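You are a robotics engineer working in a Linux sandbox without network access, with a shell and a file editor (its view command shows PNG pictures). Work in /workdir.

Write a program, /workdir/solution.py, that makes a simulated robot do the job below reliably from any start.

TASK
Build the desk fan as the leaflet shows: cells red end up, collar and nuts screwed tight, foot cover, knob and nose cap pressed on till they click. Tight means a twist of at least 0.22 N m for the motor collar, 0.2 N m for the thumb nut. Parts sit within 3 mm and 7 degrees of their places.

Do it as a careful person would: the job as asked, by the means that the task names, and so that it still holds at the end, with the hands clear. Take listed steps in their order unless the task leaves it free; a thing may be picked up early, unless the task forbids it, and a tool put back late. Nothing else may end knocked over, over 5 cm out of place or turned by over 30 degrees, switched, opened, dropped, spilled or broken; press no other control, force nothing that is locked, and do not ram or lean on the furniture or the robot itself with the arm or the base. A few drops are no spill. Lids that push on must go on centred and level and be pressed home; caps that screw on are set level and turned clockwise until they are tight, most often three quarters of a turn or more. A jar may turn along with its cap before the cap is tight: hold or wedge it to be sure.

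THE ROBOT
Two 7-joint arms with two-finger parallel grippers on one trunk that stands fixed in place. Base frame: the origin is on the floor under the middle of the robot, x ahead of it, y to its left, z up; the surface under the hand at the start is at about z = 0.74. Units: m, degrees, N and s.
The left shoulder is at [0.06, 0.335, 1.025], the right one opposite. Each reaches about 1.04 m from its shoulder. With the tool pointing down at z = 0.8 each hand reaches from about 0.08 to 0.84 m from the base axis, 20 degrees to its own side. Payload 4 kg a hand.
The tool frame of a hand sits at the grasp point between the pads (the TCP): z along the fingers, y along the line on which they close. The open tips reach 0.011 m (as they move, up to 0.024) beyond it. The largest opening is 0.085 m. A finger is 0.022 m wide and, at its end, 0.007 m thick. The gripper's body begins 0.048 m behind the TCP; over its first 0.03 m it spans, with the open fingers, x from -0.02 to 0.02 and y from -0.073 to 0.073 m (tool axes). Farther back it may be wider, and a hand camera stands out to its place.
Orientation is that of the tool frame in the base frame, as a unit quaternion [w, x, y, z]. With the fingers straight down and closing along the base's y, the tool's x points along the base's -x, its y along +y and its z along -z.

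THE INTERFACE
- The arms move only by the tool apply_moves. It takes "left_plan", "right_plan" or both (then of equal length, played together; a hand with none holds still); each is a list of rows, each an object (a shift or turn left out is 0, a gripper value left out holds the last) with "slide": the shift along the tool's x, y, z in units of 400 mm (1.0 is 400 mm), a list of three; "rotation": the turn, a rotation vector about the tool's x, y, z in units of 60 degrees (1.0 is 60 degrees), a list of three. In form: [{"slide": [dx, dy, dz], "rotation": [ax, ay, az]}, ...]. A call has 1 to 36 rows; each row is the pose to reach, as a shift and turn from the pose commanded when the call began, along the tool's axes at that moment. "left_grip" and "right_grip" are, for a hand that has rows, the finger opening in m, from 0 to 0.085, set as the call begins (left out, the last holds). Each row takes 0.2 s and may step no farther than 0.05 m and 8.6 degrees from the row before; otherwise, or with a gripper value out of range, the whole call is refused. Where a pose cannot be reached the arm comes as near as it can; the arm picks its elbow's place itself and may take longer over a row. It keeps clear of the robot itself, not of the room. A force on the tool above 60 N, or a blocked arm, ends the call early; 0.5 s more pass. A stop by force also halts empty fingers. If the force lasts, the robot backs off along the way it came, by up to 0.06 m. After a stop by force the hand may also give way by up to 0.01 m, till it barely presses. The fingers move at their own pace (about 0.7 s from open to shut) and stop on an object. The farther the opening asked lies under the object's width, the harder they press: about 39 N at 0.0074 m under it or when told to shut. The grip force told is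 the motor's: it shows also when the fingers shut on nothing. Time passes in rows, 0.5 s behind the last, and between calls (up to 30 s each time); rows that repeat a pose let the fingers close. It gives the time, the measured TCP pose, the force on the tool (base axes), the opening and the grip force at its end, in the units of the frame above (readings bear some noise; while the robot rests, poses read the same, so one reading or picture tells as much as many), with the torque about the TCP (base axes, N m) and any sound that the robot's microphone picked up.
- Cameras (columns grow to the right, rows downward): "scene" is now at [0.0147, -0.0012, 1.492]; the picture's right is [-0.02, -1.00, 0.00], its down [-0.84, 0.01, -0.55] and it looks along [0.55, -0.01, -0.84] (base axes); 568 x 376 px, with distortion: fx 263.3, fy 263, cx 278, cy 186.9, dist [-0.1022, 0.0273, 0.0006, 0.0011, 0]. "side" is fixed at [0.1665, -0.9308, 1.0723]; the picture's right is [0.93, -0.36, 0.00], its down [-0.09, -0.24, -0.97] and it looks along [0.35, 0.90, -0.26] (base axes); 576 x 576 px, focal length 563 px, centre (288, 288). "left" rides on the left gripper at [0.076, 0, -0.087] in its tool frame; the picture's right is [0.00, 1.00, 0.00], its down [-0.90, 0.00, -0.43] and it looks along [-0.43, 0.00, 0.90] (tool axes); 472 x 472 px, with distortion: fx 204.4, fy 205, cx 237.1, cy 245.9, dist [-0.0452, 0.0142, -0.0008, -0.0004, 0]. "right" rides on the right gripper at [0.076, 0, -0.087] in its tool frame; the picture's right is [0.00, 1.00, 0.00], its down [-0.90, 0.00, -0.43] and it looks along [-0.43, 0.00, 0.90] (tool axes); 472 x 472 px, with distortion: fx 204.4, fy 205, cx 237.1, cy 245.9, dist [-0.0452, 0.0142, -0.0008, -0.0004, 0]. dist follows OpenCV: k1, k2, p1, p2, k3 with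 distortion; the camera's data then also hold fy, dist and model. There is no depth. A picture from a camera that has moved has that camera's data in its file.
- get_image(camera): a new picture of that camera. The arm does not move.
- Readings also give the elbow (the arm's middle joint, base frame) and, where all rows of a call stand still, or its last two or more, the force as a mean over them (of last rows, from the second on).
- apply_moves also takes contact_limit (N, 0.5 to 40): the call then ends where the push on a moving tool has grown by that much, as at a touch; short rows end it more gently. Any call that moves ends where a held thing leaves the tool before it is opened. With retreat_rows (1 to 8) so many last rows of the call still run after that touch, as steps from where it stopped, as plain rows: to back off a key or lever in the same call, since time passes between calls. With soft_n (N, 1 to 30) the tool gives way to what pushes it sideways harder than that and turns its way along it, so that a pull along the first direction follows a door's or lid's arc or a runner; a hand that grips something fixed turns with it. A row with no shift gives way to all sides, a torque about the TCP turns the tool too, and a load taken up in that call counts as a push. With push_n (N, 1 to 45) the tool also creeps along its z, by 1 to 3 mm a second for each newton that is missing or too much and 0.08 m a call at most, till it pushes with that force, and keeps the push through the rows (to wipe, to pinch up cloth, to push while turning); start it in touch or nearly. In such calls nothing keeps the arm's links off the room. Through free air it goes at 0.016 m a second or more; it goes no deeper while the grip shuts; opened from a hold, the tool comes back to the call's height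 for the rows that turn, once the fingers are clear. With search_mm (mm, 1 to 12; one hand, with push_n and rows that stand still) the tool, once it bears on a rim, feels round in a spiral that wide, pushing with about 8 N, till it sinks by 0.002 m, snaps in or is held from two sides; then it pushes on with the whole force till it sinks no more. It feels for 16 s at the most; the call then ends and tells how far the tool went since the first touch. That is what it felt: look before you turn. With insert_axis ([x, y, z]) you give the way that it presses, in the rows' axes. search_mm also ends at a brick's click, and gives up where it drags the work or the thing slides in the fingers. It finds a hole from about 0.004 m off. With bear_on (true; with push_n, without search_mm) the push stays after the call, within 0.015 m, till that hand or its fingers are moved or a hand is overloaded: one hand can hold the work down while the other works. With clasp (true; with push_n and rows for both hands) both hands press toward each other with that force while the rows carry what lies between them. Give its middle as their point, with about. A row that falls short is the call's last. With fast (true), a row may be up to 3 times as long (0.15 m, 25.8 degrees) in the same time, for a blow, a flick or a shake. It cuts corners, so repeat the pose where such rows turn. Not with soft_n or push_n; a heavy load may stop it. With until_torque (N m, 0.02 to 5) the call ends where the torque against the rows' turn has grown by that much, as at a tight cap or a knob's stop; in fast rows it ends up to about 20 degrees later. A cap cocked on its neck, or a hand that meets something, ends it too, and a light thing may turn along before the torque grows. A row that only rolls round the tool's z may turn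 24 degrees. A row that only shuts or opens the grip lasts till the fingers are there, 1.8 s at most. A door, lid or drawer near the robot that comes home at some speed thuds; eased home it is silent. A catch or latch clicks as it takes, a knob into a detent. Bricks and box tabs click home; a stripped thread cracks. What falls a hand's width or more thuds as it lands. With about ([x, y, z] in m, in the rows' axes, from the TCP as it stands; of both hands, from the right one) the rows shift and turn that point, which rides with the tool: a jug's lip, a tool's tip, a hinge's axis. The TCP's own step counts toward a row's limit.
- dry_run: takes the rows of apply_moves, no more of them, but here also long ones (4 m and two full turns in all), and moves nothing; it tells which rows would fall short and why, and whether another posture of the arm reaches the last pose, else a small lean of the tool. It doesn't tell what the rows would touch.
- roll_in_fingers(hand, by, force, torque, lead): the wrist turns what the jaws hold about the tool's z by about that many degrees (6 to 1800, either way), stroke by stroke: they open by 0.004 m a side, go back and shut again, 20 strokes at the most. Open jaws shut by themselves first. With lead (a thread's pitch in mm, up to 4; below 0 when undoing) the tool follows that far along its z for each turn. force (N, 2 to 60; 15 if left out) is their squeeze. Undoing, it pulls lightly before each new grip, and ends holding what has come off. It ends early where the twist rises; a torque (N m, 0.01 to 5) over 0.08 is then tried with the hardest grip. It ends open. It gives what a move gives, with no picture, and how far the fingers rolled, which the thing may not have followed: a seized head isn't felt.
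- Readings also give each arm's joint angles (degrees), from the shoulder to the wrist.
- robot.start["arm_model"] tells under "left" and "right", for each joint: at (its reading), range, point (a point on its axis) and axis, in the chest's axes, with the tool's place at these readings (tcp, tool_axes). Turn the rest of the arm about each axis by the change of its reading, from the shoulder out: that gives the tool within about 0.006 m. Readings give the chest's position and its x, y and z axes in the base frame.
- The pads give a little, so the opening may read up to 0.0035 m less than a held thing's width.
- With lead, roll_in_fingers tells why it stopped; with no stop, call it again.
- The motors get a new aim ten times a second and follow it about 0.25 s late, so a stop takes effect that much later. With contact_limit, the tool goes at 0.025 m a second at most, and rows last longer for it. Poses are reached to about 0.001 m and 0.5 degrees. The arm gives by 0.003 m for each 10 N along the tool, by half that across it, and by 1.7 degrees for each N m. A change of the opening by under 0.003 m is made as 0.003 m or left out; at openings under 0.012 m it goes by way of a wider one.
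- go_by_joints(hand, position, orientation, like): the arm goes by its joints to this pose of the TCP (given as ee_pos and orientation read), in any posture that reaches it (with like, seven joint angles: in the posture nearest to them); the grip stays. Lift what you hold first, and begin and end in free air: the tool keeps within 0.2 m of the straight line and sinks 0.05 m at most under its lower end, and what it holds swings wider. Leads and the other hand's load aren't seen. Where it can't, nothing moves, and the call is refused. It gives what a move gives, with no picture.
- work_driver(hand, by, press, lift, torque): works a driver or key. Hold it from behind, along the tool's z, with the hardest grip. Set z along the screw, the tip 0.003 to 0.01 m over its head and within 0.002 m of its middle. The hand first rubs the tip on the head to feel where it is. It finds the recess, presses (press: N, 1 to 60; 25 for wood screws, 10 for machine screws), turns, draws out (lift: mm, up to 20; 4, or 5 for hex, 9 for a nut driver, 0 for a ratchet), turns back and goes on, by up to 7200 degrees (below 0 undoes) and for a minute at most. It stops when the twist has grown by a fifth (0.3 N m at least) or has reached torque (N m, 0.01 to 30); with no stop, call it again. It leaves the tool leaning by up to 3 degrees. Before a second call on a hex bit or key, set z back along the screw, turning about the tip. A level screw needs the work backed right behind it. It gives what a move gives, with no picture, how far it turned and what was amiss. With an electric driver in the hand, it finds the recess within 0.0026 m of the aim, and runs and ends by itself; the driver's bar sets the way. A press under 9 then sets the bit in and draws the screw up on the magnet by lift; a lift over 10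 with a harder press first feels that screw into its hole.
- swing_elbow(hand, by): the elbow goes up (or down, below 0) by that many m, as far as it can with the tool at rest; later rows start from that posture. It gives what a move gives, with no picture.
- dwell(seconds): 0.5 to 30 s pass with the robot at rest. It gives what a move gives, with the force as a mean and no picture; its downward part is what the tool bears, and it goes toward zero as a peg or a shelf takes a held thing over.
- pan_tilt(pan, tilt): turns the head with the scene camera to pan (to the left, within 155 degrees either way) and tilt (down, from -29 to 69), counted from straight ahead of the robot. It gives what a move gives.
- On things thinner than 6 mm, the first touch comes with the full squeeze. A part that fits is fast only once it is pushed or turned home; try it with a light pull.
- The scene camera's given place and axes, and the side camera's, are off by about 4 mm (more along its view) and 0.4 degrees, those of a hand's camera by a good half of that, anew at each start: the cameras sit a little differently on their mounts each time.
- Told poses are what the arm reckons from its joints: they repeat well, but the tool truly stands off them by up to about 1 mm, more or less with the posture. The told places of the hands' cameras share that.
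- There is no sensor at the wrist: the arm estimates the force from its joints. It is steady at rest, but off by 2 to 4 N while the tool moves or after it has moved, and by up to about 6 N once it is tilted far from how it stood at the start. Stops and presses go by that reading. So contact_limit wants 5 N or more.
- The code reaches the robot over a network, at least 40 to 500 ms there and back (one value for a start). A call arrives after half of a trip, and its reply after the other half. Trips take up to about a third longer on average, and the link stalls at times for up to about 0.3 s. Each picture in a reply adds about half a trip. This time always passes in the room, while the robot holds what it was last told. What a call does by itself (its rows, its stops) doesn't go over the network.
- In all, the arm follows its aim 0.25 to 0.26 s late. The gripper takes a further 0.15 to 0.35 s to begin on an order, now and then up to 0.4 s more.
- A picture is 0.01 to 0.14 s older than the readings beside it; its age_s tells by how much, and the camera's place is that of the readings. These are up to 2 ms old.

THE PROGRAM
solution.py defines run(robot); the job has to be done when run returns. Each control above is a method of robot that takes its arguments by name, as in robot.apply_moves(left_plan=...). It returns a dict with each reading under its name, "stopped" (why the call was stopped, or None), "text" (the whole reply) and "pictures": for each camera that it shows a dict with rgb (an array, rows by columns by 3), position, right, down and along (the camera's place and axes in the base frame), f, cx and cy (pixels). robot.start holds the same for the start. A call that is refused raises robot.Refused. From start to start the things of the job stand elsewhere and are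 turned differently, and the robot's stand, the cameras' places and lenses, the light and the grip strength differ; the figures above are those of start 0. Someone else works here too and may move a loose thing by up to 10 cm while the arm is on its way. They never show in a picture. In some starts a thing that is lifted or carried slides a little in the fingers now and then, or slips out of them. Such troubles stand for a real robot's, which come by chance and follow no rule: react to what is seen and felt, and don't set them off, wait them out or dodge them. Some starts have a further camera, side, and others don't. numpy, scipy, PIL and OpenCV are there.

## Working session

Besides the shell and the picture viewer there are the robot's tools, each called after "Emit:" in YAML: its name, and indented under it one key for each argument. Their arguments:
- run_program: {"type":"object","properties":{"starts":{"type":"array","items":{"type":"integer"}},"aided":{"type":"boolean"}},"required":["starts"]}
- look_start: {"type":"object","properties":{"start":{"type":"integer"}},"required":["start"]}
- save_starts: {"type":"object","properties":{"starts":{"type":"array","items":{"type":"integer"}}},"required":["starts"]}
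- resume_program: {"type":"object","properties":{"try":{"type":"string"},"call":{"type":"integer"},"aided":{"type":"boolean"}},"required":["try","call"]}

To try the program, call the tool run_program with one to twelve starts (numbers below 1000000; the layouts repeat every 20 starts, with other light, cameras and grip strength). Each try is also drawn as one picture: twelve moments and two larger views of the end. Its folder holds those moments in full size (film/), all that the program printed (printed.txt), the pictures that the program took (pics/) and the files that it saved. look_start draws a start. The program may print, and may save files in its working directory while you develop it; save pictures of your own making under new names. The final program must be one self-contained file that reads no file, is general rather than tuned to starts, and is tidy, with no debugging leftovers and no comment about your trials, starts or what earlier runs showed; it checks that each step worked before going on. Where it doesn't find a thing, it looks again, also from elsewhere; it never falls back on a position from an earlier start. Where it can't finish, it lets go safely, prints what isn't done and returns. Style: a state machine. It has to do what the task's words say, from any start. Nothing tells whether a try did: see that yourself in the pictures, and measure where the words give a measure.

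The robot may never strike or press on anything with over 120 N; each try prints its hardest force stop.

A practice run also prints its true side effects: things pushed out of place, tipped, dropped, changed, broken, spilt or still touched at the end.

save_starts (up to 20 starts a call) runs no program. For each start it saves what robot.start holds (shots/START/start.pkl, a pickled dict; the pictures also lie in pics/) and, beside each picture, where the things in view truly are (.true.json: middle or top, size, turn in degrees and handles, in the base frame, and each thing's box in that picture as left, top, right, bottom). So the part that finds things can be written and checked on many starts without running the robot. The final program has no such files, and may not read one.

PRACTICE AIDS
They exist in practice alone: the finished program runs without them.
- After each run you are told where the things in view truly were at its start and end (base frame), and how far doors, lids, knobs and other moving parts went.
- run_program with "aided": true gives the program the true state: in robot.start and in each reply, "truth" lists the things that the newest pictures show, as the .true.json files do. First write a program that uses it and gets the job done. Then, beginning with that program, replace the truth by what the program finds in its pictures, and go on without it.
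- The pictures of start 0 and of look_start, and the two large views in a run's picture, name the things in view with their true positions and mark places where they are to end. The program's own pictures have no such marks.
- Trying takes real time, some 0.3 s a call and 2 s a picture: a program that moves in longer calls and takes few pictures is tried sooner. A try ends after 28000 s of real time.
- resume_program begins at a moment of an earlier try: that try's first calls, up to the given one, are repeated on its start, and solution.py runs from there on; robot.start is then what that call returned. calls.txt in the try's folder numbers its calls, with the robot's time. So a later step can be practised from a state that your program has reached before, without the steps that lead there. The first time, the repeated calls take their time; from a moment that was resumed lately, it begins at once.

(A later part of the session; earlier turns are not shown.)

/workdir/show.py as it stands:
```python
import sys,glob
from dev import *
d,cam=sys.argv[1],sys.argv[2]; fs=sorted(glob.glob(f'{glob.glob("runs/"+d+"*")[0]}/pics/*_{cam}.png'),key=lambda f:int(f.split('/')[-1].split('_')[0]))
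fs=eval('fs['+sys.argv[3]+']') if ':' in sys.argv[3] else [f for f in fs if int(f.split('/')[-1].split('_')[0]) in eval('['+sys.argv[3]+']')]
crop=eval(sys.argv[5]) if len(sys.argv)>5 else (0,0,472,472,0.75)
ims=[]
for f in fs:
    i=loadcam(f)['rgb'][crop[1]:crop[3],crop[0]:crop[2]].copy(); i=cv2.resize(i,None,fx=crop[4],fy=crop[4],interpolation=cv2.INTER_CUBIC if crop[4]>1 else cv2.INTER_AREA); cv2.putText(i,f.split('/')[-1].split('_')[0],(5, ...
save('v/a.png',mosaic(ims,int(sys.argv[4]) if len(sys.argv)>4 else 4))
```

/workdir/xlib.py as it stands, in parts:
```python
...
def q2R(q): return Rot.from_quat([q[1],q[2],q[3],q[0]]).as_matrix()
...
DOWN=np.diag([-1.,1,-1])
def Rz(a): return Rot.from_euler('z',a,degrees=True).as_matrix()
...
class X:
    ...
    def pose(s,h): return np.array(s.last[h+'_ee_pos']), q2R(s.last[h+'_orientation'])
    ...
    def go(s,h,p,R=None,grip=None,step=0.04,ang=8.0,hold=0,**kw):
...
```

View /workdir/v/a.png

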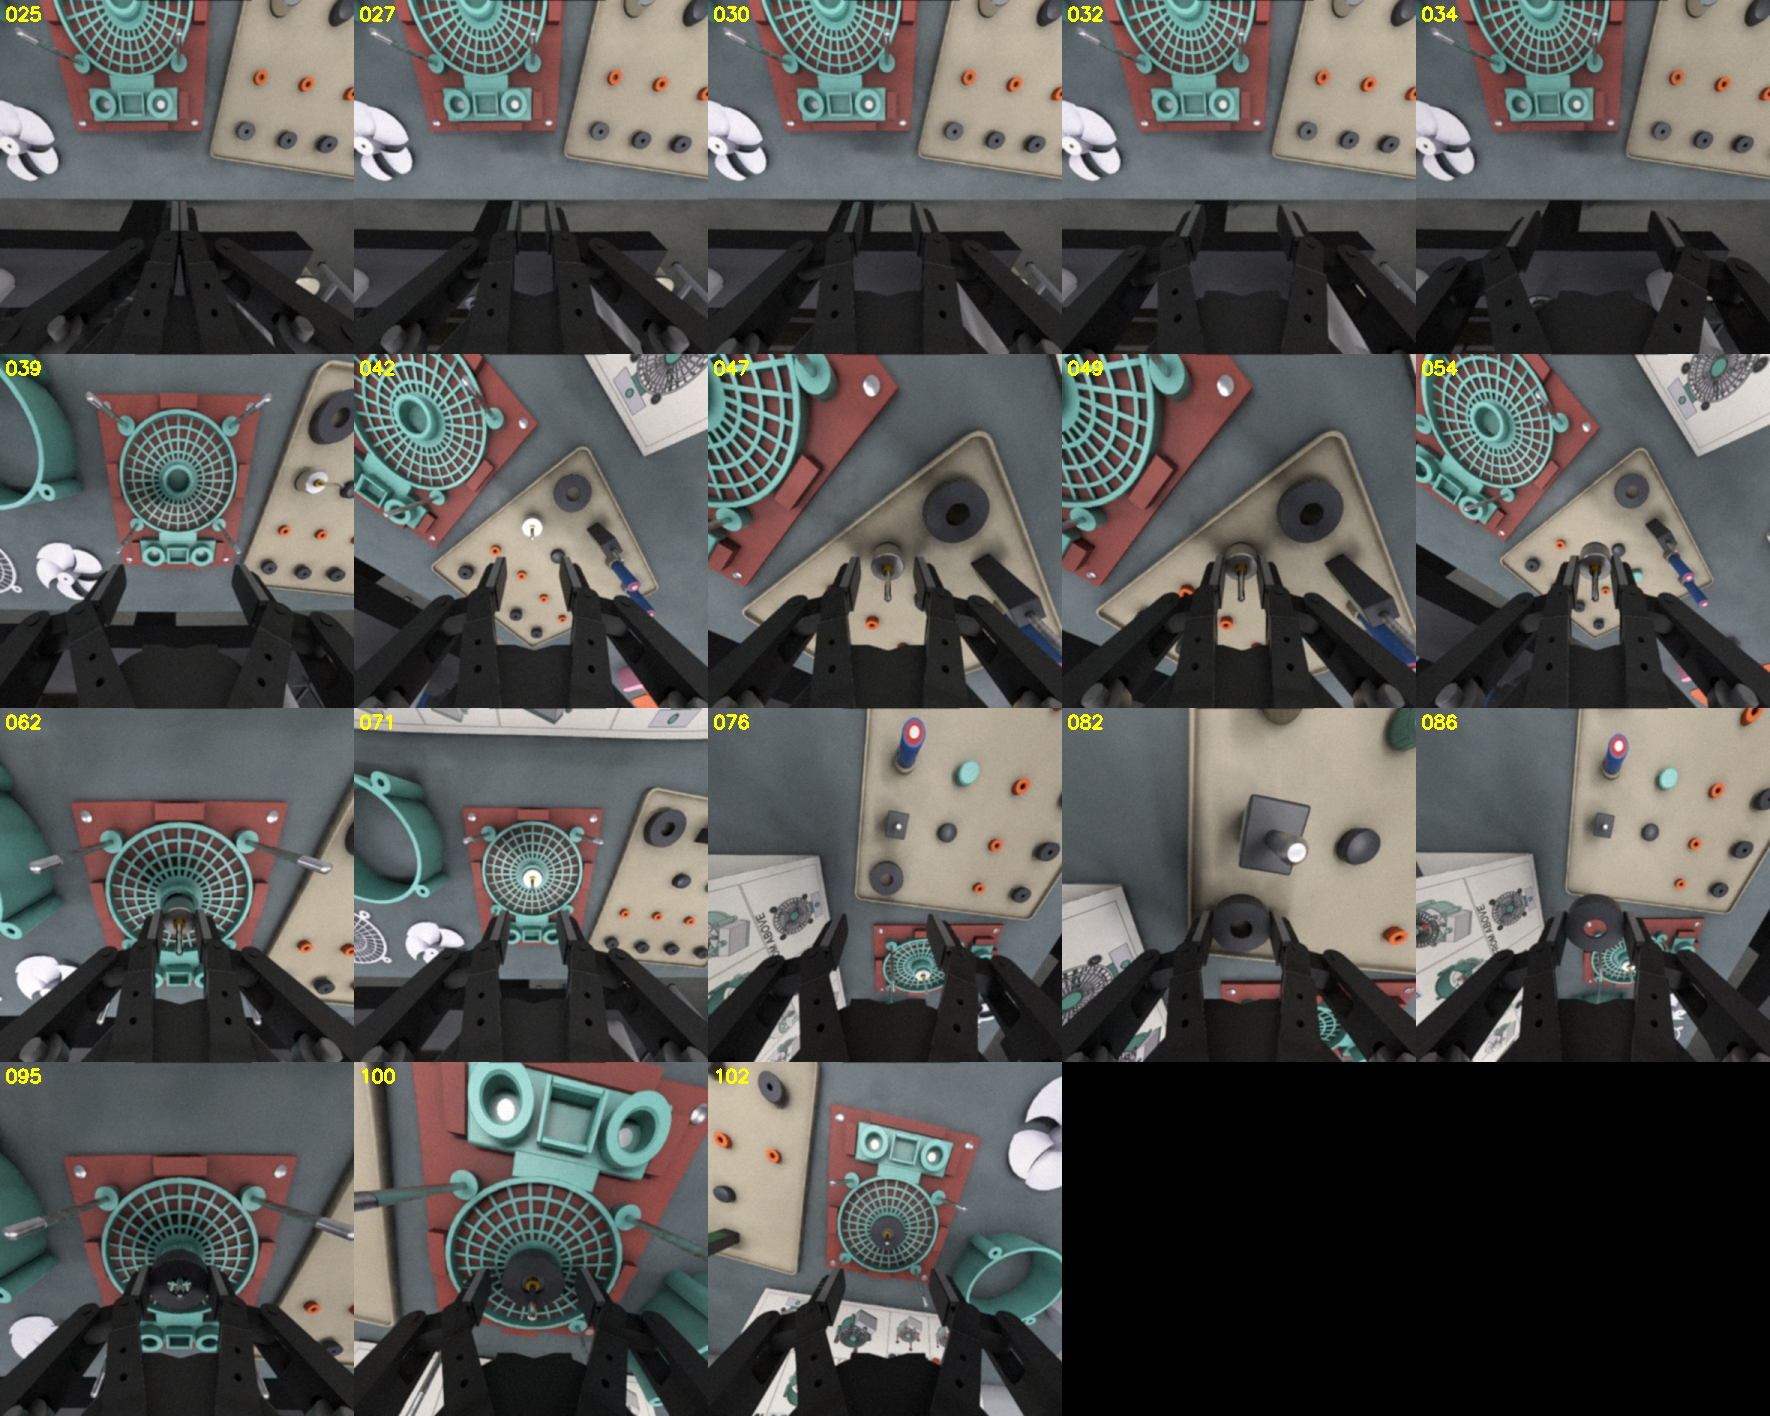

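```bash
cd /workdir; grep -n . runs/004_start0/calls.txt | sed -n '78,86p'; cat > e4.py <<'EOF'
def run(robot):
    h='right'
    r=robot.start; print(r['right_ee_pos'],r['right_contact_force'],r['right_torque'])
    def mv(rows,**kw):
        return robot.apply_moves(right_plan=[{'slide':[v/400 for v in s],'rotation':[0,0,a/60]} for s,a in rows],**kw)
    def yaw(r): R=q2R(r['right_orientation']); return np.degrees(np.arctan2(R[1,0],R[0,0]))
    def say(t,r): print(t,r['right_ee_pos'],'yaw %.1f'%yaw(r),r['right_contact_force'],r['right_torque'],r['right_grip_width'],r['right_gripper_force'],r['stopped'] or '',{k:v for k,v in r.items() if 'sound' in k})
    tot=0
    for k in range(7):
        for j in range(12):
            r=mv([((0,0,0.03),5),((0,0,0.06),10)],right_grip=0.0) if k<5 else mv([((0,0,0.0),5),((0,0,0.0),10)],right_grip=0.0)
            tot+=10
            if j%4==3 or abs(r['right_torque'][2])>0.2: say(tot,r)
            if abs(r['right_torque'][2])>1.5: break
        mv([((0,0,0),0)],right_grip=0.056)
        mv([((0,0,0),-20*(i+1)) for i in range(6)])
        say('regrip',mv([((0,0,0),0)],right_grip=0.0))
    for k in range(2):
        for j in range(12):
            r=mv([((0,0,0.0),5),((0,0,0.0),10)],right_grip=0.0); tot+=10; say(tot,r)
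        mv([((0,0,0),0)],right_grip=0.056)
        mv([((0,0,0),-20*(i+1)) for i in range(6)])
        say('regrip',mv([((0,0,0),0)],right_grip=0.0))
    mv([((0,0,0),0)],right_grip=0.06)
    r=mv([((0,0,-30),0),((0,0,-60),0),((0,0,-90),0)]); p0=np.array(r['right_ee_pos'])
    for i in range(3): r=robot.dwell(seconds=0.5); print('dwell',((np.array(r['right_ee_pos'])-p0)*1e3).round(1),r['right_orientation'])
    p0=np.array(r['right_ee_pos'])
    for s in [(0.3,0,0)]*4+[(-0.3,0,0)]*4+[(0,0.3,0)]*4+[(0,-0.3,0)]*4+[(0,0,0.3)]*3+[(0,0,-0.3)]*3+[(10,0,0),(-10,0,0),(0,10,0),(0,-10,0),(0,0,10),(0,0,-10)]:
        r=mv([(s,0)]); a=((np.array(r['right_ee_pos'])-p0)*1e3).round(1); r=robot.dwell(seconds=0.5); print(s,a,((np.array(r['right_ee_pos'])-p0)*1e3).round(1),r['right_orientation'])
EOF
cat xlib.py e4.py > solution.py
```

```text
78:78 89.9 s apply_moves
79:79 90.0 s get_image
80:80 92.5 s apply_moves
81:81 93.9 s apply_moves
82:82 159.8 s roll_in_fingers
83:83 159.9 s get_image
84:84 161.9 s apply_moves
85:85 162.0 s get_image
```

Emit:
resume_program:
  try: "runs/004_start0"
  call: 81

```text
start 0: the program ran to its end; ended at 312 s after 196 calls; force stops 0; side effects: none; picture: runs/005_start0/film.png
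truly, at the start (base frame, m): desk fan motor middle [0.561, -0.266, 0.772], turned -100.0 degrees; blue cell middle [0.609, -0.409, 0.776], turned -93.0 degrees; blue cell middle [0.6, -0.476, 0.776], turned -101.0 degrees; speed switch middle [0.619, -0.344, 0.784], turned -99.0 degrees; white fan rotor middle [0.402, 0.105, 0.75], turned -71.0 degrees; fan drum middle [0.608, 0.118, 0.768], turned -87.0 degrees; front guard middle [0.422, 0.285, 0.747], turned -93.0 degrees; orange bush middle [0.488, -0.257, 0.748], turned -96.0 degrees; orange bush middle [0.481, -0.32, 0.748], turned -95.0 degrees; orange bush middle [0.471, -0.387, 0.748], turned -99.0 degrees; orange bush middle [0.458, -0.457, 0.748], turned -99.0 degrees; motor collar middle [0.629, -0.273, 0.751], turned -99.0 degrees; foot cover middle [0.632, 0.317, 0.76], turned -42.0 degrees; speed knob middle [0.54, -0.397, 0.751], turned -104.0 degrees; nose cap middle [0.551, -0.335, 0.75], turned -93.0 degrees; thumb nut middle [0.421, -0.247, 0.75], turned -93.0 degrees
truly, at the end (base frame, m): desk fan motor middle [0.561, -0.09, 0.778], turned -146.0 degrees; blue cell middle [0.609, -0.409, 0.776], turned -93.0 degrees; blue cell middle [0.6, -0.476, 0.776], turned -101.0 degrees; speed switch middle [0.619, -0.344, 0.784], turned -99.0 degrees; white fan rotor middle [0.402, 0.105, 0.75], turned -71.0 degrees; fan drum middle [0.608, 0.118, 0.768], turned -87.0 degrees; front guard middle [0.422, 0.285, 0.747], turned -93.0 degrees; orange bush middle [0.488, -0.257, 0.748], turned -96.0 degrees; orange bush middle [0.481, -0.32, 0.748], turned -95.0 degrees; orange bush middle [0.471, -0.387, 0.748], turned -99.0 degrees; orange bush middle [0.458, -0.457, 0.748], turned -99.0 degrees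; motor collar middle [0.56, -0.09, 0.767], turned -15.0 degrees; foot cover middle [0.632, 0.317, 0.76], turned -42.0 degrees; speed knob middle [0.54, -0.397, 0.751], turned -104.0 degrees; nose cap middle [0.551, -0.335, 0.75], turned -93.0 degrees; thumb nut middle [0.421, -0.247, 0.75], turned -93.0 degrees
}
1070 [0.5602, -0.0901, 0.7776] yaw -109.9 [-0.5, -0.2, -0.1] [0.02, -0.34, 0.09] 0.0464 38.6  {}
1080 [0.56, -0.0902, 0.7778] yaw -119.6 [0.6, -0.1, -0.7] [-0.14, -0.05, 0.05] 0.0464 38.5  {}
regrip [0.5593, -0.0898, 0.778] yaw 0.2 [0.3, 0.5, 0.7] [-0.02, 0.09, 0.01] 0.0464 38.4  {}
dwell [-0.2  0.4 -0.9] [-0.002, 1.0, 0.002, 0.001]
dwell [-0.2  0.4 -0.8] [-0.002, 1.0, 0.002, 0.001]
dwell [-0.2  0.4 -0.8] [-0.002, 1.0, 0.002, 0.001]
(0.3, 0, 0) [0. 0. 0.] [0. 0. 0.] [-0.002, 1.0, 0.002, 0.001]
(0.3, 0, 0) [0. 0. 0.] [0. 0. 0.] [-0.002, 1.0, 0.002, 0.001]
(0.3, 0, 0) [ 0.9 -0.3  0. ] [ 0.9 -0.3  0.4] [-0.002, 1.0, 0.002, 0.001]
(0.3, 0, 0) [ 0.9 -0.3  0.3] [ 0.9 -0.3  0.3] [-0.002, 1.0, 0.002, 0.001]
(-0.3, 0, 0) [ 0.9 -0.3  0.3] [ 0.9 -0.3  0.3] [-0.002, 1.0, 0.002, 0.001]
(-0.3, 0, 0) [ 0.9 -0.3  0.3] [ 0.9 -0.3  0.3] [-0.002, 1.0, 0.002, 0.001]
(-0.3, 0, 0) [-0.3 -0.1  0.3] [-0.2 -0.2  0.4] [-0.002, 1.0, 0.002, 0.001]
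(-0.3, 0, 0) [-0.2 -0.2  0.4] [-0.2 -0.2  0.4] [-0.002, 1.0, 0.002, 0.001]
(0, 0.3, 0) [-0.2 -0.2  0.4] [-0.2 -0.2  0.4] [-0.002, 1.0, 0.002, 0.001]
(0, 0.3, 0) [-0.1 -1.3  0.3] [-0.1 -1.2  0.4] [-0.002, 1.0, 0.002, 0.001]
(0, 0.3, 0) [-0.1 -1.2  0.4] [-0.1 -1.2  0.4] [-0.002, 1.0, 0.002, 0.001]
(0, 0.3, 0) [-0.1 -1.3  0.4] [-0.1 -1.3  0.4] [-0.002, 1.0, 0.002, 0.001]
(0, -0.3, 0) [-0.1 -1.2  0.4] [-0.1 -1.3  0.4] [-0.002, 1.0, 0.002, 0.001]
(0, -0.3, 0) [-0.1 -1.2  0.4] [-0.1 -1.2  0.4] [-0.002, 1.0, 0.002, 0.001]
(0, -0.3, 0) [-0.1 -1.2  0.4] [-0.1 -1.2  0.4] [-0.002, 1.0, 0.002, 0.001]
(0, -0.3, 0) [-0.2 -0.1  0.4] [-0.2 -0.2  0.4] [-0.002, 1.0, 0.002, 0.001]
(0, 0, 0.3) [-0.1 -0.2  0.4] [-0.2 -0.2  0.4] [-0.002, 1.0, 0.002, 0.001]
(0, 0, 0.3) [ 0.  -0.3 -0.7] [-0.1 -0.3 -0.7] [-0.002, 1.0, 0.002, 0.001]
(0, 0, 0.3) [-0.1 -0.3 -0.7] [-0.1 -0.3 -0.7] [-0.002, 1.0, 0.002, 0.001]
(0, 0, -0.3) [-0.1 -0.3 -0.7] [-0.1 -0.3 -0.7] [-0.002, 1.0, 0.002, 0.001]
(0, 0, -0.3) [-0.1 -0.3 -0.7] [-0.1 -0.3 -0.7] [-0.002, 1.0, 0.002, 0.001]
(0, 0, -0.3) [ 0.  -0.2  0.3] [ 0.  -0.2  0.2] [-0.002, 1.0, 0.002, 0.001]
(10, 0, 0) [10.  -0.3 -0.5] [10.  -0.5 -0.1] [-0.002, 1.0, 0.002, 0.001]
(-10, 0, 0) [-0.1 -0.6  0.5] [ 0.  -0.5  0.4] [-0.002, 1.0, 0.002, 0.0]
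(0, 10, 0) [ -0.3 -10.1   0.7] [ -0.1 -10.6   0.1] [-0.002, 1.0, 0.002, 0.001]
(0, -10, 0) [-0.5 -1.   0. ] [ 0.  -0.4  0.2] [-0.002, 1.0, 0.002, 0.0]
(0, 0, 10) [ -0.9  -0.1 -10.2] [-0.8 -0.2 -9.8] [-0.002, 1.0, 0.002, 0.001]
(0, 0, -10) [ 0.  -0.4  0.1] [-0.1 -0.3  0.1] [-0.002, 1.0, 0.002, 0.001]
```

```bash
cd /workdir; head -62 runs/005_start0/printed.txt | cut -c1-150
```

```text
[0.5596, -0.0901, 0.7863] [-1.5, -0.8, 6.1] [-0.27, -0.08, -0.12]
40 [0.5595, -0.0903, 0.7861] yaw -39.8 [-0.8, -1.6, 8.6] [-0.08, 0.24, 0.0] 0.0464 37.2  {}
80 [0.56, -0.0903, 0.7858] yaw -79.6 [-3.3, -1.4, 6.4] [-0.22, -0.08, -0.05] 0.0464 37.6  {}
120 [0.5602, -0.0902, 0.7856] yaw -119.6 [-3.3, -1.3, 7.0] [-0.1, -0.21, -0.07] 0.0464 37.6  {}
regrip [0.56, -0.0898, 0.7831] yaw 0.0 [0.5, 0.2, 1.5] [-0.14, -0.14, -0.08] 0.0476 38.7  {}
160 [0.5599, -0.0904, 0.7828] yaw -39.7 [-0.6, -0.1, 2.4] [-0.21, -0.14, -0.03] 0.0476 38.2  {}
200 [0.56, -0.0904, 0.7825] yaw -80.0 [-0.7, -0.9, 3.3] [0.1, -0.04, 0.0] 0.0476 38.7  {}
240 [0.5601, -0.0903, 0.7823] yaw -120.0 [-2.0, -0.5, 4.5] [-0.13, -0.25, -0.03] 0.0476 38.8  {}
regrip [0.5601, -0.0903, 0.7815] yaw -0.0 [-0.3, -0.8, 0.5] [0.03, -0.06, -0.07] 0.0464 38.2  {}
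280 [0.5602, -0.0903, 0.7813] yaw -40.1 [1.1, -0.5, 0.7] [-0.28, 0.02, -0.05] 0.0464 38.6  {}
320 [0.5602, -0.0904, 0.7807] yaw -80.0 [-0.7, -2.4, 1.9] [0.1, -0.22, 0.07] 0.0464 38.5  {}
360 [0.5602, -0.0905, 0.7804] yaw -120.0 [-1.1, 1.2, 1.3] [-0.48, -0.26, -0.03] 0.0464 38.6  {}
regrip [0.5597, -0.09, 0.7803] yaw 0.1 [-1.0, 1.0, 1.9] [-0.22, -0.11, -0.13] 0.0464 38.4  {}
400 [0.5598, -0.0899, 0.78] yaw -39.7 [-1.7, 0.7, 1.6] [-0.06, -0.25, -0.17] 0.0464 38.5  {}
440 [0.5597, -0.0898, 0.7798] yaw -79.7 [-2.6, -0.4, 1.5] [0.02, -0.37, -0.04] 0.0464 38.1  {}
460 [0.5598, -0.0901, 0.7795] yaw -99.8 [-3.4, -1.9, 2.0] [0.15, -0.6, -0.21] 0.0464 38.9  {}
480 [0.56, -0.0901, 0.7793] yaw -119.7 [-1.1, -2.1, 1.5] [0.16, -0.32, 0.08] 0.0464 38.1  {}
regrip [0.5599, -0.0902, 0.7792] yaw 0.2 [-1.0, -0.5, 0.9] [-0.18, -0.24, -0.17] 0.0476 38.3  {}
510 [0.5599, -0.0903, 0.779] yaw -29.9 [-2.2, 0.1, -0.3] [-0.1, -0.19, -0.23] 0.0476 38.8  {}
520 [0.5598, -0.0902, 0.7789] yaw -39.7 [-0.4, -1.8, 0.0] [0.11, 0.07, -0.07] 0.0476 38.7  {}
560 [0.5602, -0.0895, 0.7788] yaw -79.8 [0.5, 0.5, 0.8] [-0.19, 0.05, -0.24] 0.0476 38.5  {}
580 [0.5601, -0.0893, 0.7787] yaw -100.0 [-1.8, 0.4, 4.7] [-0.16, -0.35, -0.22] 0.0476 38.0  {}
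600 [0.5601, -0.0894, 0.7786] yaw -119.7 [-1.0, 0.2, 3.0] [-0.11, -0.26, -0.17] 0.0476 38.9  {}
regrip [0.56, -0.0897, 0.7787] yaw -0.1 [0.0, -1.3, 2.5] [-0.1, -0.21, -0.2] 0.0464 38.6  {}
640 [0.5597, -0.0901, 0.7785] yaw -40.0 [-0.4, 0.1, 2.9] [-0.05, -0.18, -0.12] 0.0464 38.2  {}
680 [0.5595, -0.0902, 0.7783] yaw -79.6 [-1.0, -1.1, 0.6] [-0.33, -0.27, -0.06] 0.0464 38.0  {}
720 [0.5594, -0.0903, 0.7779] yaw -119.7 [-0.1, -0.2, 2.1] [-0.41, -0.07, 0.02] 0.0464 38.5  {}
regrip [0.56, -0.09, 0.7781] yaw 0.2 [0.2, 0.3, 2.0] [-0.27, -0.07, -0.03] 0.0464 38.3  {}
760 [0.5601, -0.0903, 0.7778] yaw -39.8 [-0.4, -1.7, 0.7] [0.03, -0.01, -0.07] 0.0464 38.8  {}
800 [0.5601, -0.0904, 0.7776] yaw -79.9 [1.3, -0.9, 1.4] [0.09, 0.14, 0.0] 0.0464 38.0  {}
840 [0.5598, -0.0904, 0.7781] yaw -119.9 [0.0, 0.0, -1.0] [-0.24, -0.12, 0.12] 0.0464 38.3  {}
regrip [0.5601, -0.0902, 0.7782] yaw 0.2 [-2.0, -1.0, 3.1] [-0.08, -0.33, -0.09] 0.0476 38.7  {}
850 [0.5602, -0.0904, 0.7781] yaw -10.0 [-1.8, -0.7, 0.9] [-0.18, -0.31, 0.06] 0.0476 38.7  {}
860 [0.5602, -0.0904, 0.7781] yaw -19.8 [-0.9, -1.1, 3.5] [0.1, -0.2, 0.1] 0.0476 38.4  {}
870 [0.5601, -0.0902, 0.7778] yaw -29.9 [-0.3, -0.3, 0.7] [-0.1, -0.19, 0.03] 0.0476 39.1  {}
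880 [0.5601, -0.0902, 0.7777] yaw -39.7 [-2.4, 0.9, -0.2] [-0.37, -0.61, 0.12] 0.0476 38.7  {}
890 [0.5602, -0.0903, 0.7777] yaw -49.8 [-1.7, -0.4, -0.5] [-0.07, -0.49, -0.06] 0.0476 38.7  {}
900 [0.5601, -0.0903, 0.7776] yaw -59.8 [-2.2, -1.3, 0.2] [0.15, -0.27, -0.04] 0.0476 38.4  {}
910 [0.5601, -0.0903, 0.7775] yaw -70.0 [-0.8, -0.1, -1.5] [0.0, -0.04, -0.11] 0.0476 39.0  {}
920 [0.5602, -0.0897, 0.7775] yaw -80.0 [-1.4, -1.3, 1.0] [0.0, -0.14, -0.08] 0.0476 38.7  {}
930 [0.5602, -0.0899, 0.7774] yaw -89.8 [1.4, -0.7, -0.6] [-0.01, 0.06, -0.08] 0.0476 38.8  {}
940 [0.5602, -0.0899, 0.7774] yaw -99.8 [-0.7, -0.3, 0.3] [-0.01, -0.13, -0.02] 0.0476 38.4  {}
950 [0.5602, -0.09, 0.7773] yaw -109.8 [-0.7, -0.1, 1.2] [-0.08, -0.06, -0.07] 0.0476 38.1  {}
960 [0.56, -0.0895, 0.7784] yaw -119.7 [0.1, 0.0, 0.3] [-0.23, 0.0, -0.07] 0.0476 38.8  {}
regrip [0.5598, -0.0901, 0.7776] yaw 0.1 [-1.7, 0.0, 0.5] [-0.1, -0.34, -0.05] 0.0464 38.2  {}
970 [0.5599, -0.0901, 0.7775] yaw -9.8 [-1.5, -1.4, -0.4] [-0.07, -0.37, -0.21] 0.0464 38.4  {}
980 [0.5599, -0.0901, 0.7775] yaw -20.1 [0.8, 0.3, 0.9] [-0.28, -0.15, -0.08] 0.0464 38.7  {}
990 [0.5599, -0.0901, 0.7774] yaw -30.0 [0.0, -0.3, -0.3] [-0.1, 0.03, -0.1] 0.0464 38.6  {}
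1000 [0.5599, -0.09, 0.7774] yaw -39.7 [-1.2, 1.1, 0.2] [-0.23, -0.06, -0.07] 0.0464 38.8  {}
1010 [0.56, -0.0899, 0.7773] yaw -49.9 [-1.3, -0.4, 0.0] [-0.11, -0.36, 0.03] 0.0464 39.2  {}
1020 [0.56, -0.0899, 0.7772] yaw -59.7 [-1.5, -1.7, 0.5] [0.12, -0.34, 0.09] 0.0464 38.8  {}
1030 [0.56, -0.0899, 0.7773] yaw -69.8 [-1.6, -1.0, 0.9] [-0.02, -0.4, -0.12] 0.0464 38.4  {}
1040 [0.5602, -0.0898, 0.7778] yaw -79.8 [-1.6, -0.2, 0.8] [-0.23, -0.36, 0.0] 0.0464 38.6  {}
1050 [0.5599, -0.0901, 0.7785] yaw -89.9 [-2.1, -1.2, 0.9] [0.31, -0.48, -0.09] 0.0464 38.6  {}
1060 [0.5602, -0.09, 0.7775] yaw -99.7 [-1.0, -0.1, 0.1] [0.03, -0.3, -0.17] 0.0464 38.4  {}
1070 [0.5602, -0.0901, 0.7776] yaw -109.9 [-0.5, -0.2, -0.1] [0.02, -0.34, 0.09] 0.0464 38.6  {}
1080 [0.56, -0.0902, 0.7778] yaw -119.6 [0.6, -0.1, -0.7] [-0.14, -0.05, 0.05] 0.0464 38.5  {}
regrip [0.5593, -0.0898, 0.778] yaw 0.2 [0.3, 0.5, 0.7] [-0.02, 0.09, 0.01] 0.0464 38.4  {}
dwell [-0.2  0.4 -0.9] [-0.002, 1.0, 0.002, 0.001]
dwell [-0.2  0.4 -0.8] [-0.002, 1.0, 0.002, 0.001]
dwell [-0.2  0.4 -0.8] [-0.002, 1.0, 0.002, 0.001]
(0.3, 0, 0) [0. 0. 0.] [0. 0. 0.] [-0.002, 1.0, 0.002, 0.001]
```

```bash
cd /workdir
cat > e5.py <<'EOF'
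def tip(w): return 0.011+(np.sqrt(0.0573**2-(w/2-0.0046)**2)-0.043)*13/14.2
def say(t,r,h='right'):
    print(t,'t',r['time_s'],'p',r[h+'_ee_pos'],'F',r[h+'_contact_force'],'T',r[h+'_torque'],'w',r[h+'_grip_width'],r[h+'_gripper_force'],'|',r['stopped'],{k:v for k,v in r.items() if k not in KNOWN and not k.startswith(('left','right','stopped in'))})
KNOWN={'stopped','text','time_s','chest position','chest axes','head pan, tilt','truth','pictures'}
def run(robot):
    x=X(robot); h='right'
    def call(name,**kw):
        x.last=getattr(robot,name)(**kw); return x.last
    def fine(p,R,grip=None):
        r=x.go(h,p,R,grip=grip,hold=3)
        for i in range(2):
            e=np.array(r[h+'_ee_pos'])-p
            if np.linalg.norm(e)<0.0008: break
            r=x.go(h,p,R,hold=3)
        return r
    still=lambda n:[{'slide':[0,0,0]}]*n
    for i in range(3):
        r=call('roll_in_fingers',hand=h,by=1080,lead=1,torque=0.35); say('roll',r); print(r['text'].split('head pan')[1])
        if r['fingers rolled']<700: break
    C=np.array([0.560,-0.090,0.74])
    x.go(h,C+[0,0,0.17],x.pose(h)[1],grip=0.07); x.go(h,C+[0,0,0.17],Rz(90)@DOWN); x.go(h,C+[0,0,0.17],Rz(180)@DOWN); robot.get_image(camera=h)
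    def job(name,m,w,gz,yaw0,yaw1,t,top,depth,pushes):
        m=np.array([*m,0.744]); R=Rz(yaw0)@DOWN; g=gz+tip(w)
        fine(np.r_[m[:2],0.92],R,w+0.014); fine(m+[0,0,g],R)
        say(name+' grip',call('apply_moves',right_plan=still(1),right_grip=0.0)); robot.get_image(camera=h)
        say('lift',fine(np.r_[m[:2],0.85+g],R))
        R=Rz(yaw1)@DOWN; T=C+[*t,0]
        fine(np.r_[T[:2],0.85+g],R); say('over',fine(T+[0,0,top+0.004+g],R)); robot.get_image(camera=h)
        r=x.go(h,T+[0,0,depth+g-0.003],R,step=0.002,contact_limit=5); say('ins bottom %.4f'%(r[h+'_ee_pos'][2]-g-0.74),r)
        for p in pushes:
            r=call('apply_moves',right_plan=still(5),push_n=p); say('push %d bottom %.4f'%(p,r[h+'_ee_pos'][2]-g-0.74),r)
        robot.get_image(camera=h)
        say('open',call('apply_moves',right_plan=still(1),right_grip=w+0.012))
        fine(np.r_[T[:2],0.92],R); robot.get_image(camera=h)
    job('switch',(0.6192,-0.3449),0.020,0.038,81.3,90,(-0.105,0),0.029,0.017,(10,20))
    job('cell',(0.6085,-0.4096),0.018,0.047,90,90,(-0.105,0.036),0.031,0.017,(10,20))
    job('knob',(0.5394,-0.3977),0.022,0.003,180,180,(-0.105,0),0.097,0.087,(10,20,30,40))
    job('cap',(0.5505,-0.3351),0.024,0.002,150,180,(0,0),0.066,0.056,(10,20,30,40))
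EOF
cat xlib.py e5.py > solution.py
```

```text
(no output)
```

Emit:
resume_program:
  try: "runs/004_start0"
  call: 83

```text
start 0: the program ran to its end; ended at 317 s after 81 calls; force stops 0; side effects: none; picture: runs/006_start0/film.png
truly, at the start (base frame, m): desk fan motor middle [0.561, -0.266, 0.772], turned -100.0 degrees; blue cell middle [0.609, -0.409, 0.776], turned -93.0 degrees; blue cell middle [0.6, -0.476, 0.776], turned -101.0 degrees; speed switch middle [0.619, -0.344, 0.784], turned -99.0 degrees; white fan rotor middle [0.402, 0.105, 0.75], turned -71.0 degrees; fan drum middle [0.608, 0.118, 0.768], turned -87.0 degrees; front guard middle [0.422, 0.285, 0.747], turned -93.0 degrees; orange bush middle [0.488, -0.257, 0.748], turned -96.0 degrees; orange bush middle [0.481, -0.32, 0.748], turned -95.0 degrees; orange bush middle [0.471, -0.387, 0.748], turned -99.0 degrees; orange bush middle [0.458, -0.457, 0.748], turned -99.0 degrees; motor collar middle [0.629, -0.273, 0.751], turned -99.0 degrees; foot cover middle [0.632, 0.317, 0.76], turned -42.0 degrees; speed knob middle [0.54, -0.397, 0.751], turned -104.0 degrees; nose cap middle [0.551, -0.335, 0.75], turned -93.0 degrees; thumb nut middle [0.421, -0.247, 0.75], turned -93.0 degrees
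truly, at the end (base frame, m): desk fan motor middle [0.56, -0.09, 0.778], turned -146.0 degrees; blue cell middle [0.455, -0.053, 0.79], turned -93.0 degrees; blue cell middle [0.6, -0.477, 0.776], turned -101.0 degrees; speed switch middle [0.455, -0.089, 0.798], turned -90.0 degrees; white fan rotor middle [0.402, 0.105, 0.75], turned -71.0 degrees; fan drum middle [0.608, 0.118, 0.768], turned -87.0 degrees; front guard middle [0.422, 0.285, 0.747], turned -93.0 degrees; orange bush middle [0.488, -0.257, 0.748], turned -96.0 degrees; orange bush middle [0.481, -0.32, 0.748], turned -95.0 degrees; orange bush middle [0.471, -0.387, 0.748], turned -99.0 degrees; orange bush middle [0.458, -0.457, 0.748], turned -99.0 degrees; motor collar middle [0.56, -0.09, 0.767], turned -27.0 degrees; foot cover middle [0.632, 0.317, 0.76], turned -42.0 degrees; speed knob middle [0.626, -0.359, 0.751], turned -101.0 degrees; nose cap middle [0.56, -0.09, 0.805], turned -63.0 degrees; thumb nut middle [0.421, -0.247, 0.75], turned -93.0 degrees
n the row's line, as far along as the tool got
ins bottom 0.0948 t 277.6 p [0.4553, -0.0896, 0.8616] F [-0.5, -1.5, -0.4] T [-0.06, -0.14, 0.05] w 0.0 29.1 | stopped in row 6 (right hand): the force on the tool changed by as much as was asked; the commanded pose now lies on the row's line, as far along as the tool got {}
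push 10 bottom 0.0945 t 279.1 p [0.4556, -0.0897, 0.8613] F [-2.4, -2.7, 9.5] T [0.01, -0.15, 0.04] w 0.0 29.0 | None {}
push 20 bottom 0.0945 t 280.7 p [0.4567, -0.0894, 0.8613] F [-3.1, -4.3, 19.3] T [0.01, -0.07, 0.05] w 0.0 29.1 | None {}
push 30 bottom 0.0948 t 282.3 p [0.458, -0.0893, 0.8616] F [-4.3, -5.7, 30.0] T [-0.08, -0.09, 0.1] w 0.0 28.8 | None {}
push 40 bottom 0.0948 t 283.9 p [0.4597, -0.0893, 0.8616] F [-5.2, -7.3, 39.8] T [-0.11, -0.18, 0.08] w 0.0 29.5 | None {}
open t 286.1 p [0.4608, -0.0896, 0.8619] F [-0.4, -1.4, 0.0] T [0.04, 0.01, 0.03] w 0.034 0.2 | None {}
  go right [ 0.455 -0.09   0.92 ] err [-0.005   0.0001 -0.023 ] None
cap grip t 296.5 p [0.5511, -0.3349, 0.7698] F [0.1, -1.4, 1.2] T [0.12, -0.11, -0.17] w 0.0228 38.8 | None {}
lift t 298.4 p [0.5502, -0.335, 0.8761] F [-0.7, 0.5, 0.7] T [-0.17, -0.07, 0.08] w 0.0228 39.1 | None {}
over t 302.4 p [0.56, -0.0904, 0.8357] F [-0.9, 0.4, -0.7] T [-0.12, -0.1, -0.01] w 0.0228 39.3 | None {}
  go right [ 0.56   -0.09    0.8187] err [ 0.     -0.0001  0.0064] stopped in row 8 (right hand): the force on the tool changed by as much as was asked; the commanded pose now lies on the row's line, as far along as the tool got
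ins bottom 0.0594 t 304.7 p [0.56, -0.0901, 0.8251] F [-0.1, 0.2, 1.3] T [-0.13, -0.09, -0.08] w 0.0228 39.1 | stopped in row 8 (right hand): the force on the tool changed by as much as was asked; the commanded pose now lies on the row's line, as far along as the tool got {}
push 10 bottom 0.0592 t 306.2 p [0.5605, -0.0897, 0.8249] F [-2.3, -1.5, 10.5] T [-0.16, -0.1, -0.09] w 0.0228 38.4 | None {}
push 20 bottom 0.0582 t 307.8 p [0.5604, -0.0897, 0.8239] F [-5.3, -4.0, 20.8] T [-0.14, 0.08, -0.06] w 0.0228 39.3 | None {'heard': 'snap'}
push 30 bottom 0.0567 t 309.4 p [0.5613, -0.0899, 0.8224] F [-7.9, -5.4, 29.7] T [-0.12, 0.1, -0.05] w 0.0228 38.3 | None {}
push 40 bottom 0.0503 t 311.0 p [0.5627, -0.0894, 0.816] F [-8.0, -5.1, 33.0] T [-0.09, -0.05, 0.0] w 0.0228 39.4 | None {}
open t 313.2 p [0.5627, -0.0897, 0.8148] F [-0.9, -0.4, 1.6] T [-0.14, -0.19, -0.02] w 0.036 0.0 | None {}
  go right [ 0.56 -0.09  0.92] err [-0.0015 -0.0002 -0.0195] None
```

```bash
cd /workdir; head -42 runs/006_start0/printed.txt | grep -v "^  go" | cut -c1-230 | sed 's/stopped in row.*got/CONTACT/; s/stopped in row.*/CONTACT/'; python3 show.py 006 right 1: 6 "(90,100,382,392,1.0)"
```

```text
roll t 197.3 p [0.5604, -0.0906, 0.7828] F [-0.9, 2.2, 2.1] T [-0.45, -0.18, 0.08] w 0.0696 0.1 | the twist at the wrist rose to the torque asked for {'fingers rolled': 193.0, 'strokes': 4}
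, tilt: [-0.9, 57.0]
fingers rolled: 193.0
strokes: 4
stopped: the twist at the wrist rose to the torque asked for
switch grip t 212.9 p [0.6198, -0.3446, 0.8062] F [0.1, -1.0, 1.2] T [-0.05, -0.04, 0.18] w 0.02 38.9 | None {}
lift t 216.2 p [0.6188, -0.3454, 0.9117] F [-1.1, -0.8, 1.3] T [-0.04, -0.31, -0.04] w 0.02 38.9 | None {}
over t 222.0 p [0.4553, -0.0898, 0.835] F [-1.8, 0.2, 2.1] T [-0.07, -0.41, 0.14] w 0.02 38.8 | None {}
ins bottom 0.0185 t 224.9 p [0.4549, -0.0893, 0.8204] F [-0.3, -0.6, 2.1] T [-0.03, 0.03, 0.16] w 0.02 38.5 | CONTACT
push 10 bottom 0.0184 t 226.4 p [0.4551, -0.0894, 0.8203] F [-2.3, -1.6, 9.3] T [0.01, 0.03, 0.19] w 0.02 38.3 | None {}
push 20 bottom 0.0183 t 228.0 p [0.455, -0.0895, 0.8202] F [-4.6, -3.4, 19.8] T [0.03, 0.09, 0.13] w 0.02 39.0 | None {}
open t 229.9 p [0.4548, -0.0896, 0.8202] F [-0.2, 0.2, 1.2] T [-0.06, 0.11, 0.11] w 0.0316 0.1 | None {}
cell grip t 241.8 p [0.6089, -0.4091, 0.8149] F [-1.9, -1.2, 1.0] T [0.16, -0.41, -0.04] w 0.018 38.8 | None {}
lift t 243.8 p [0.6084, -0.4102, 0.9211] F [0.4, -0.4, -2.0] T [0.04, 0.21, -0.03] w 0.018 39.0 | None {}
over t 249.9 p [0.4547, -0.0542, 0.8457] F [-0.3, -0.1, 2.2] T [-0.12, -0.18, 0.07] w 0.018 38.2 | None {}
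ins bottom 0.0180 t 253.0 p [0.4547, -0.0538, 0.8289] F [-0.1, 0.5, 1.6] T [-0.08, 0.04, 0.0] w 0.018 38.8 | CONTACT
push 10 bottom 0.0180 t 254.6 p [0.4549, -0.0536, 0.8289] F [-1.9, -0.7, 9.5] T [-0.14, 0.1, 0.02] w 0.018 39.1 | None {}
push 20 bottom 0.0180 t 256.2 p [0.455, -0.0536, 0.8289] F [-4.3, -2.8, 19.1] T [-0.17, 0.17, 0.02] w 0.018 38.6 | None {}
open t 257.9 p [0.455, -0.0536, 0.8289] F [0.0, 0.3, 1.3] T [0.05, 0.07, 0.0] w 0.0296 0.1 | None {}
knob grip t 268.1 p [0.5398, -0.3975, 0.7711] F [-1.7, 1.7, 0.4] T [-0.52, -0.43, -0.15] w 0.0 30.7 | None {}
lift t 270.0 p [0.5392, -0.3971, 0.8768] F [-0.4, -1.0, -0.9] T [-0.05, -0.21, 0.13] w 0.0 31.5 | None {}
over t 275.6 p [0.4548, -0.0897, 0.8681] F [0.5, -0.4, -0.1] T [-0.13, 0.02, 0.0] w 0.0 31.0 | None {}
ins bottom 0.0948 t 277.6 p [0.4553, -0.0896, 0.8616] F [-0.5, -1.5, -0.4] T [-0.06, -0.14, 0.05] w 0.0 29.1 | CONTACT
push 10 bottom 0.0945 t 279.1 p [0.4556, -0.0897, 0.8613] F [-2.4, -2.7, 9.5] T [0.01, -0.15, 0.04] w 0.0 29.0 | None {}
push 20 bottom 0.0945 t 280.7 p [0.4567, -0.0894, 0.8613] F [-3.1, -4.3, 19.3] T [0.01, -0.07, 0.05] w 0.0 29.1 | None {}
push 30 bottom 0.0948 t 282.3 p [0.458, -0.0893, 0.8616] F [-4.3, -5.7, 30.0] T [-0.08, -0.09, 0.1] w 0.0 28.8 | None {}
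push 40 bottom 0.0948 t 283.9 p [0.4597, -0.0893, 0.8616] F [-5.2, -7.3, 39.8] T [-0.11, -0.18, 0.08] w 0.0 29.5 | None {}
open t 286.1 p [0.4608, -0.0896, 0.8619] F [-0.4, -1.4, 0.0] T [0.04, 0.01, 0.03] w 0.034 0.2 | None {}
cap grip t 296.5 p [0.5511, -0.3349, 0.7698] F [0.1, -1.4, 1.2] T [0.12, -0.11, -0.17] w 0.0228 38.8 | None {}
lift t 298.4 p [0.5502, -0.335, 0.8761] F [-0.7, 0.5, 0.7] T [-0.17, -0.07, 0.08] w 0.0228 39.1 | None {}
over t 302.4 p [0.56, -0.0904, 0.8357] F [-0.9, 0.4, -0.7] T [-0.12, -0.1, -0.01] w 0.0228 39.3 | None {}
ins bottom 0.0594 t 304.7 p [0.56, -0.0901, 0.8251] F [-0.1, 0.2, 1.3] T [-0.13, -0.09, -0.08] w 0.0228 39.1 | CONTACT
push 10 bottom 0.0592 t 306.2 p [0.5605, -0.0897, 0.8249] F [-2.3, -1.5, 10.5] T [-0.16, -0.1, -0.09] w 0.0228 38.4 | None {}
push 20 bottom 0.0582 t 307.8 p [0.5604, -0.0897, 0.8239] F [-5.3, -4.0, 20.8] T [-0.14, 0.08, -0.06] w 0.0228 39.3 | None {'heard': 'snap'}
push 30 bottom 0.0567 t 309.4 p [0.5613, -0.0899, 0.8224] F [-7.9, -5.4, 29.7] T [-0.12, 0.1, -0.05] w 0.0228 38.3 | None {}
```

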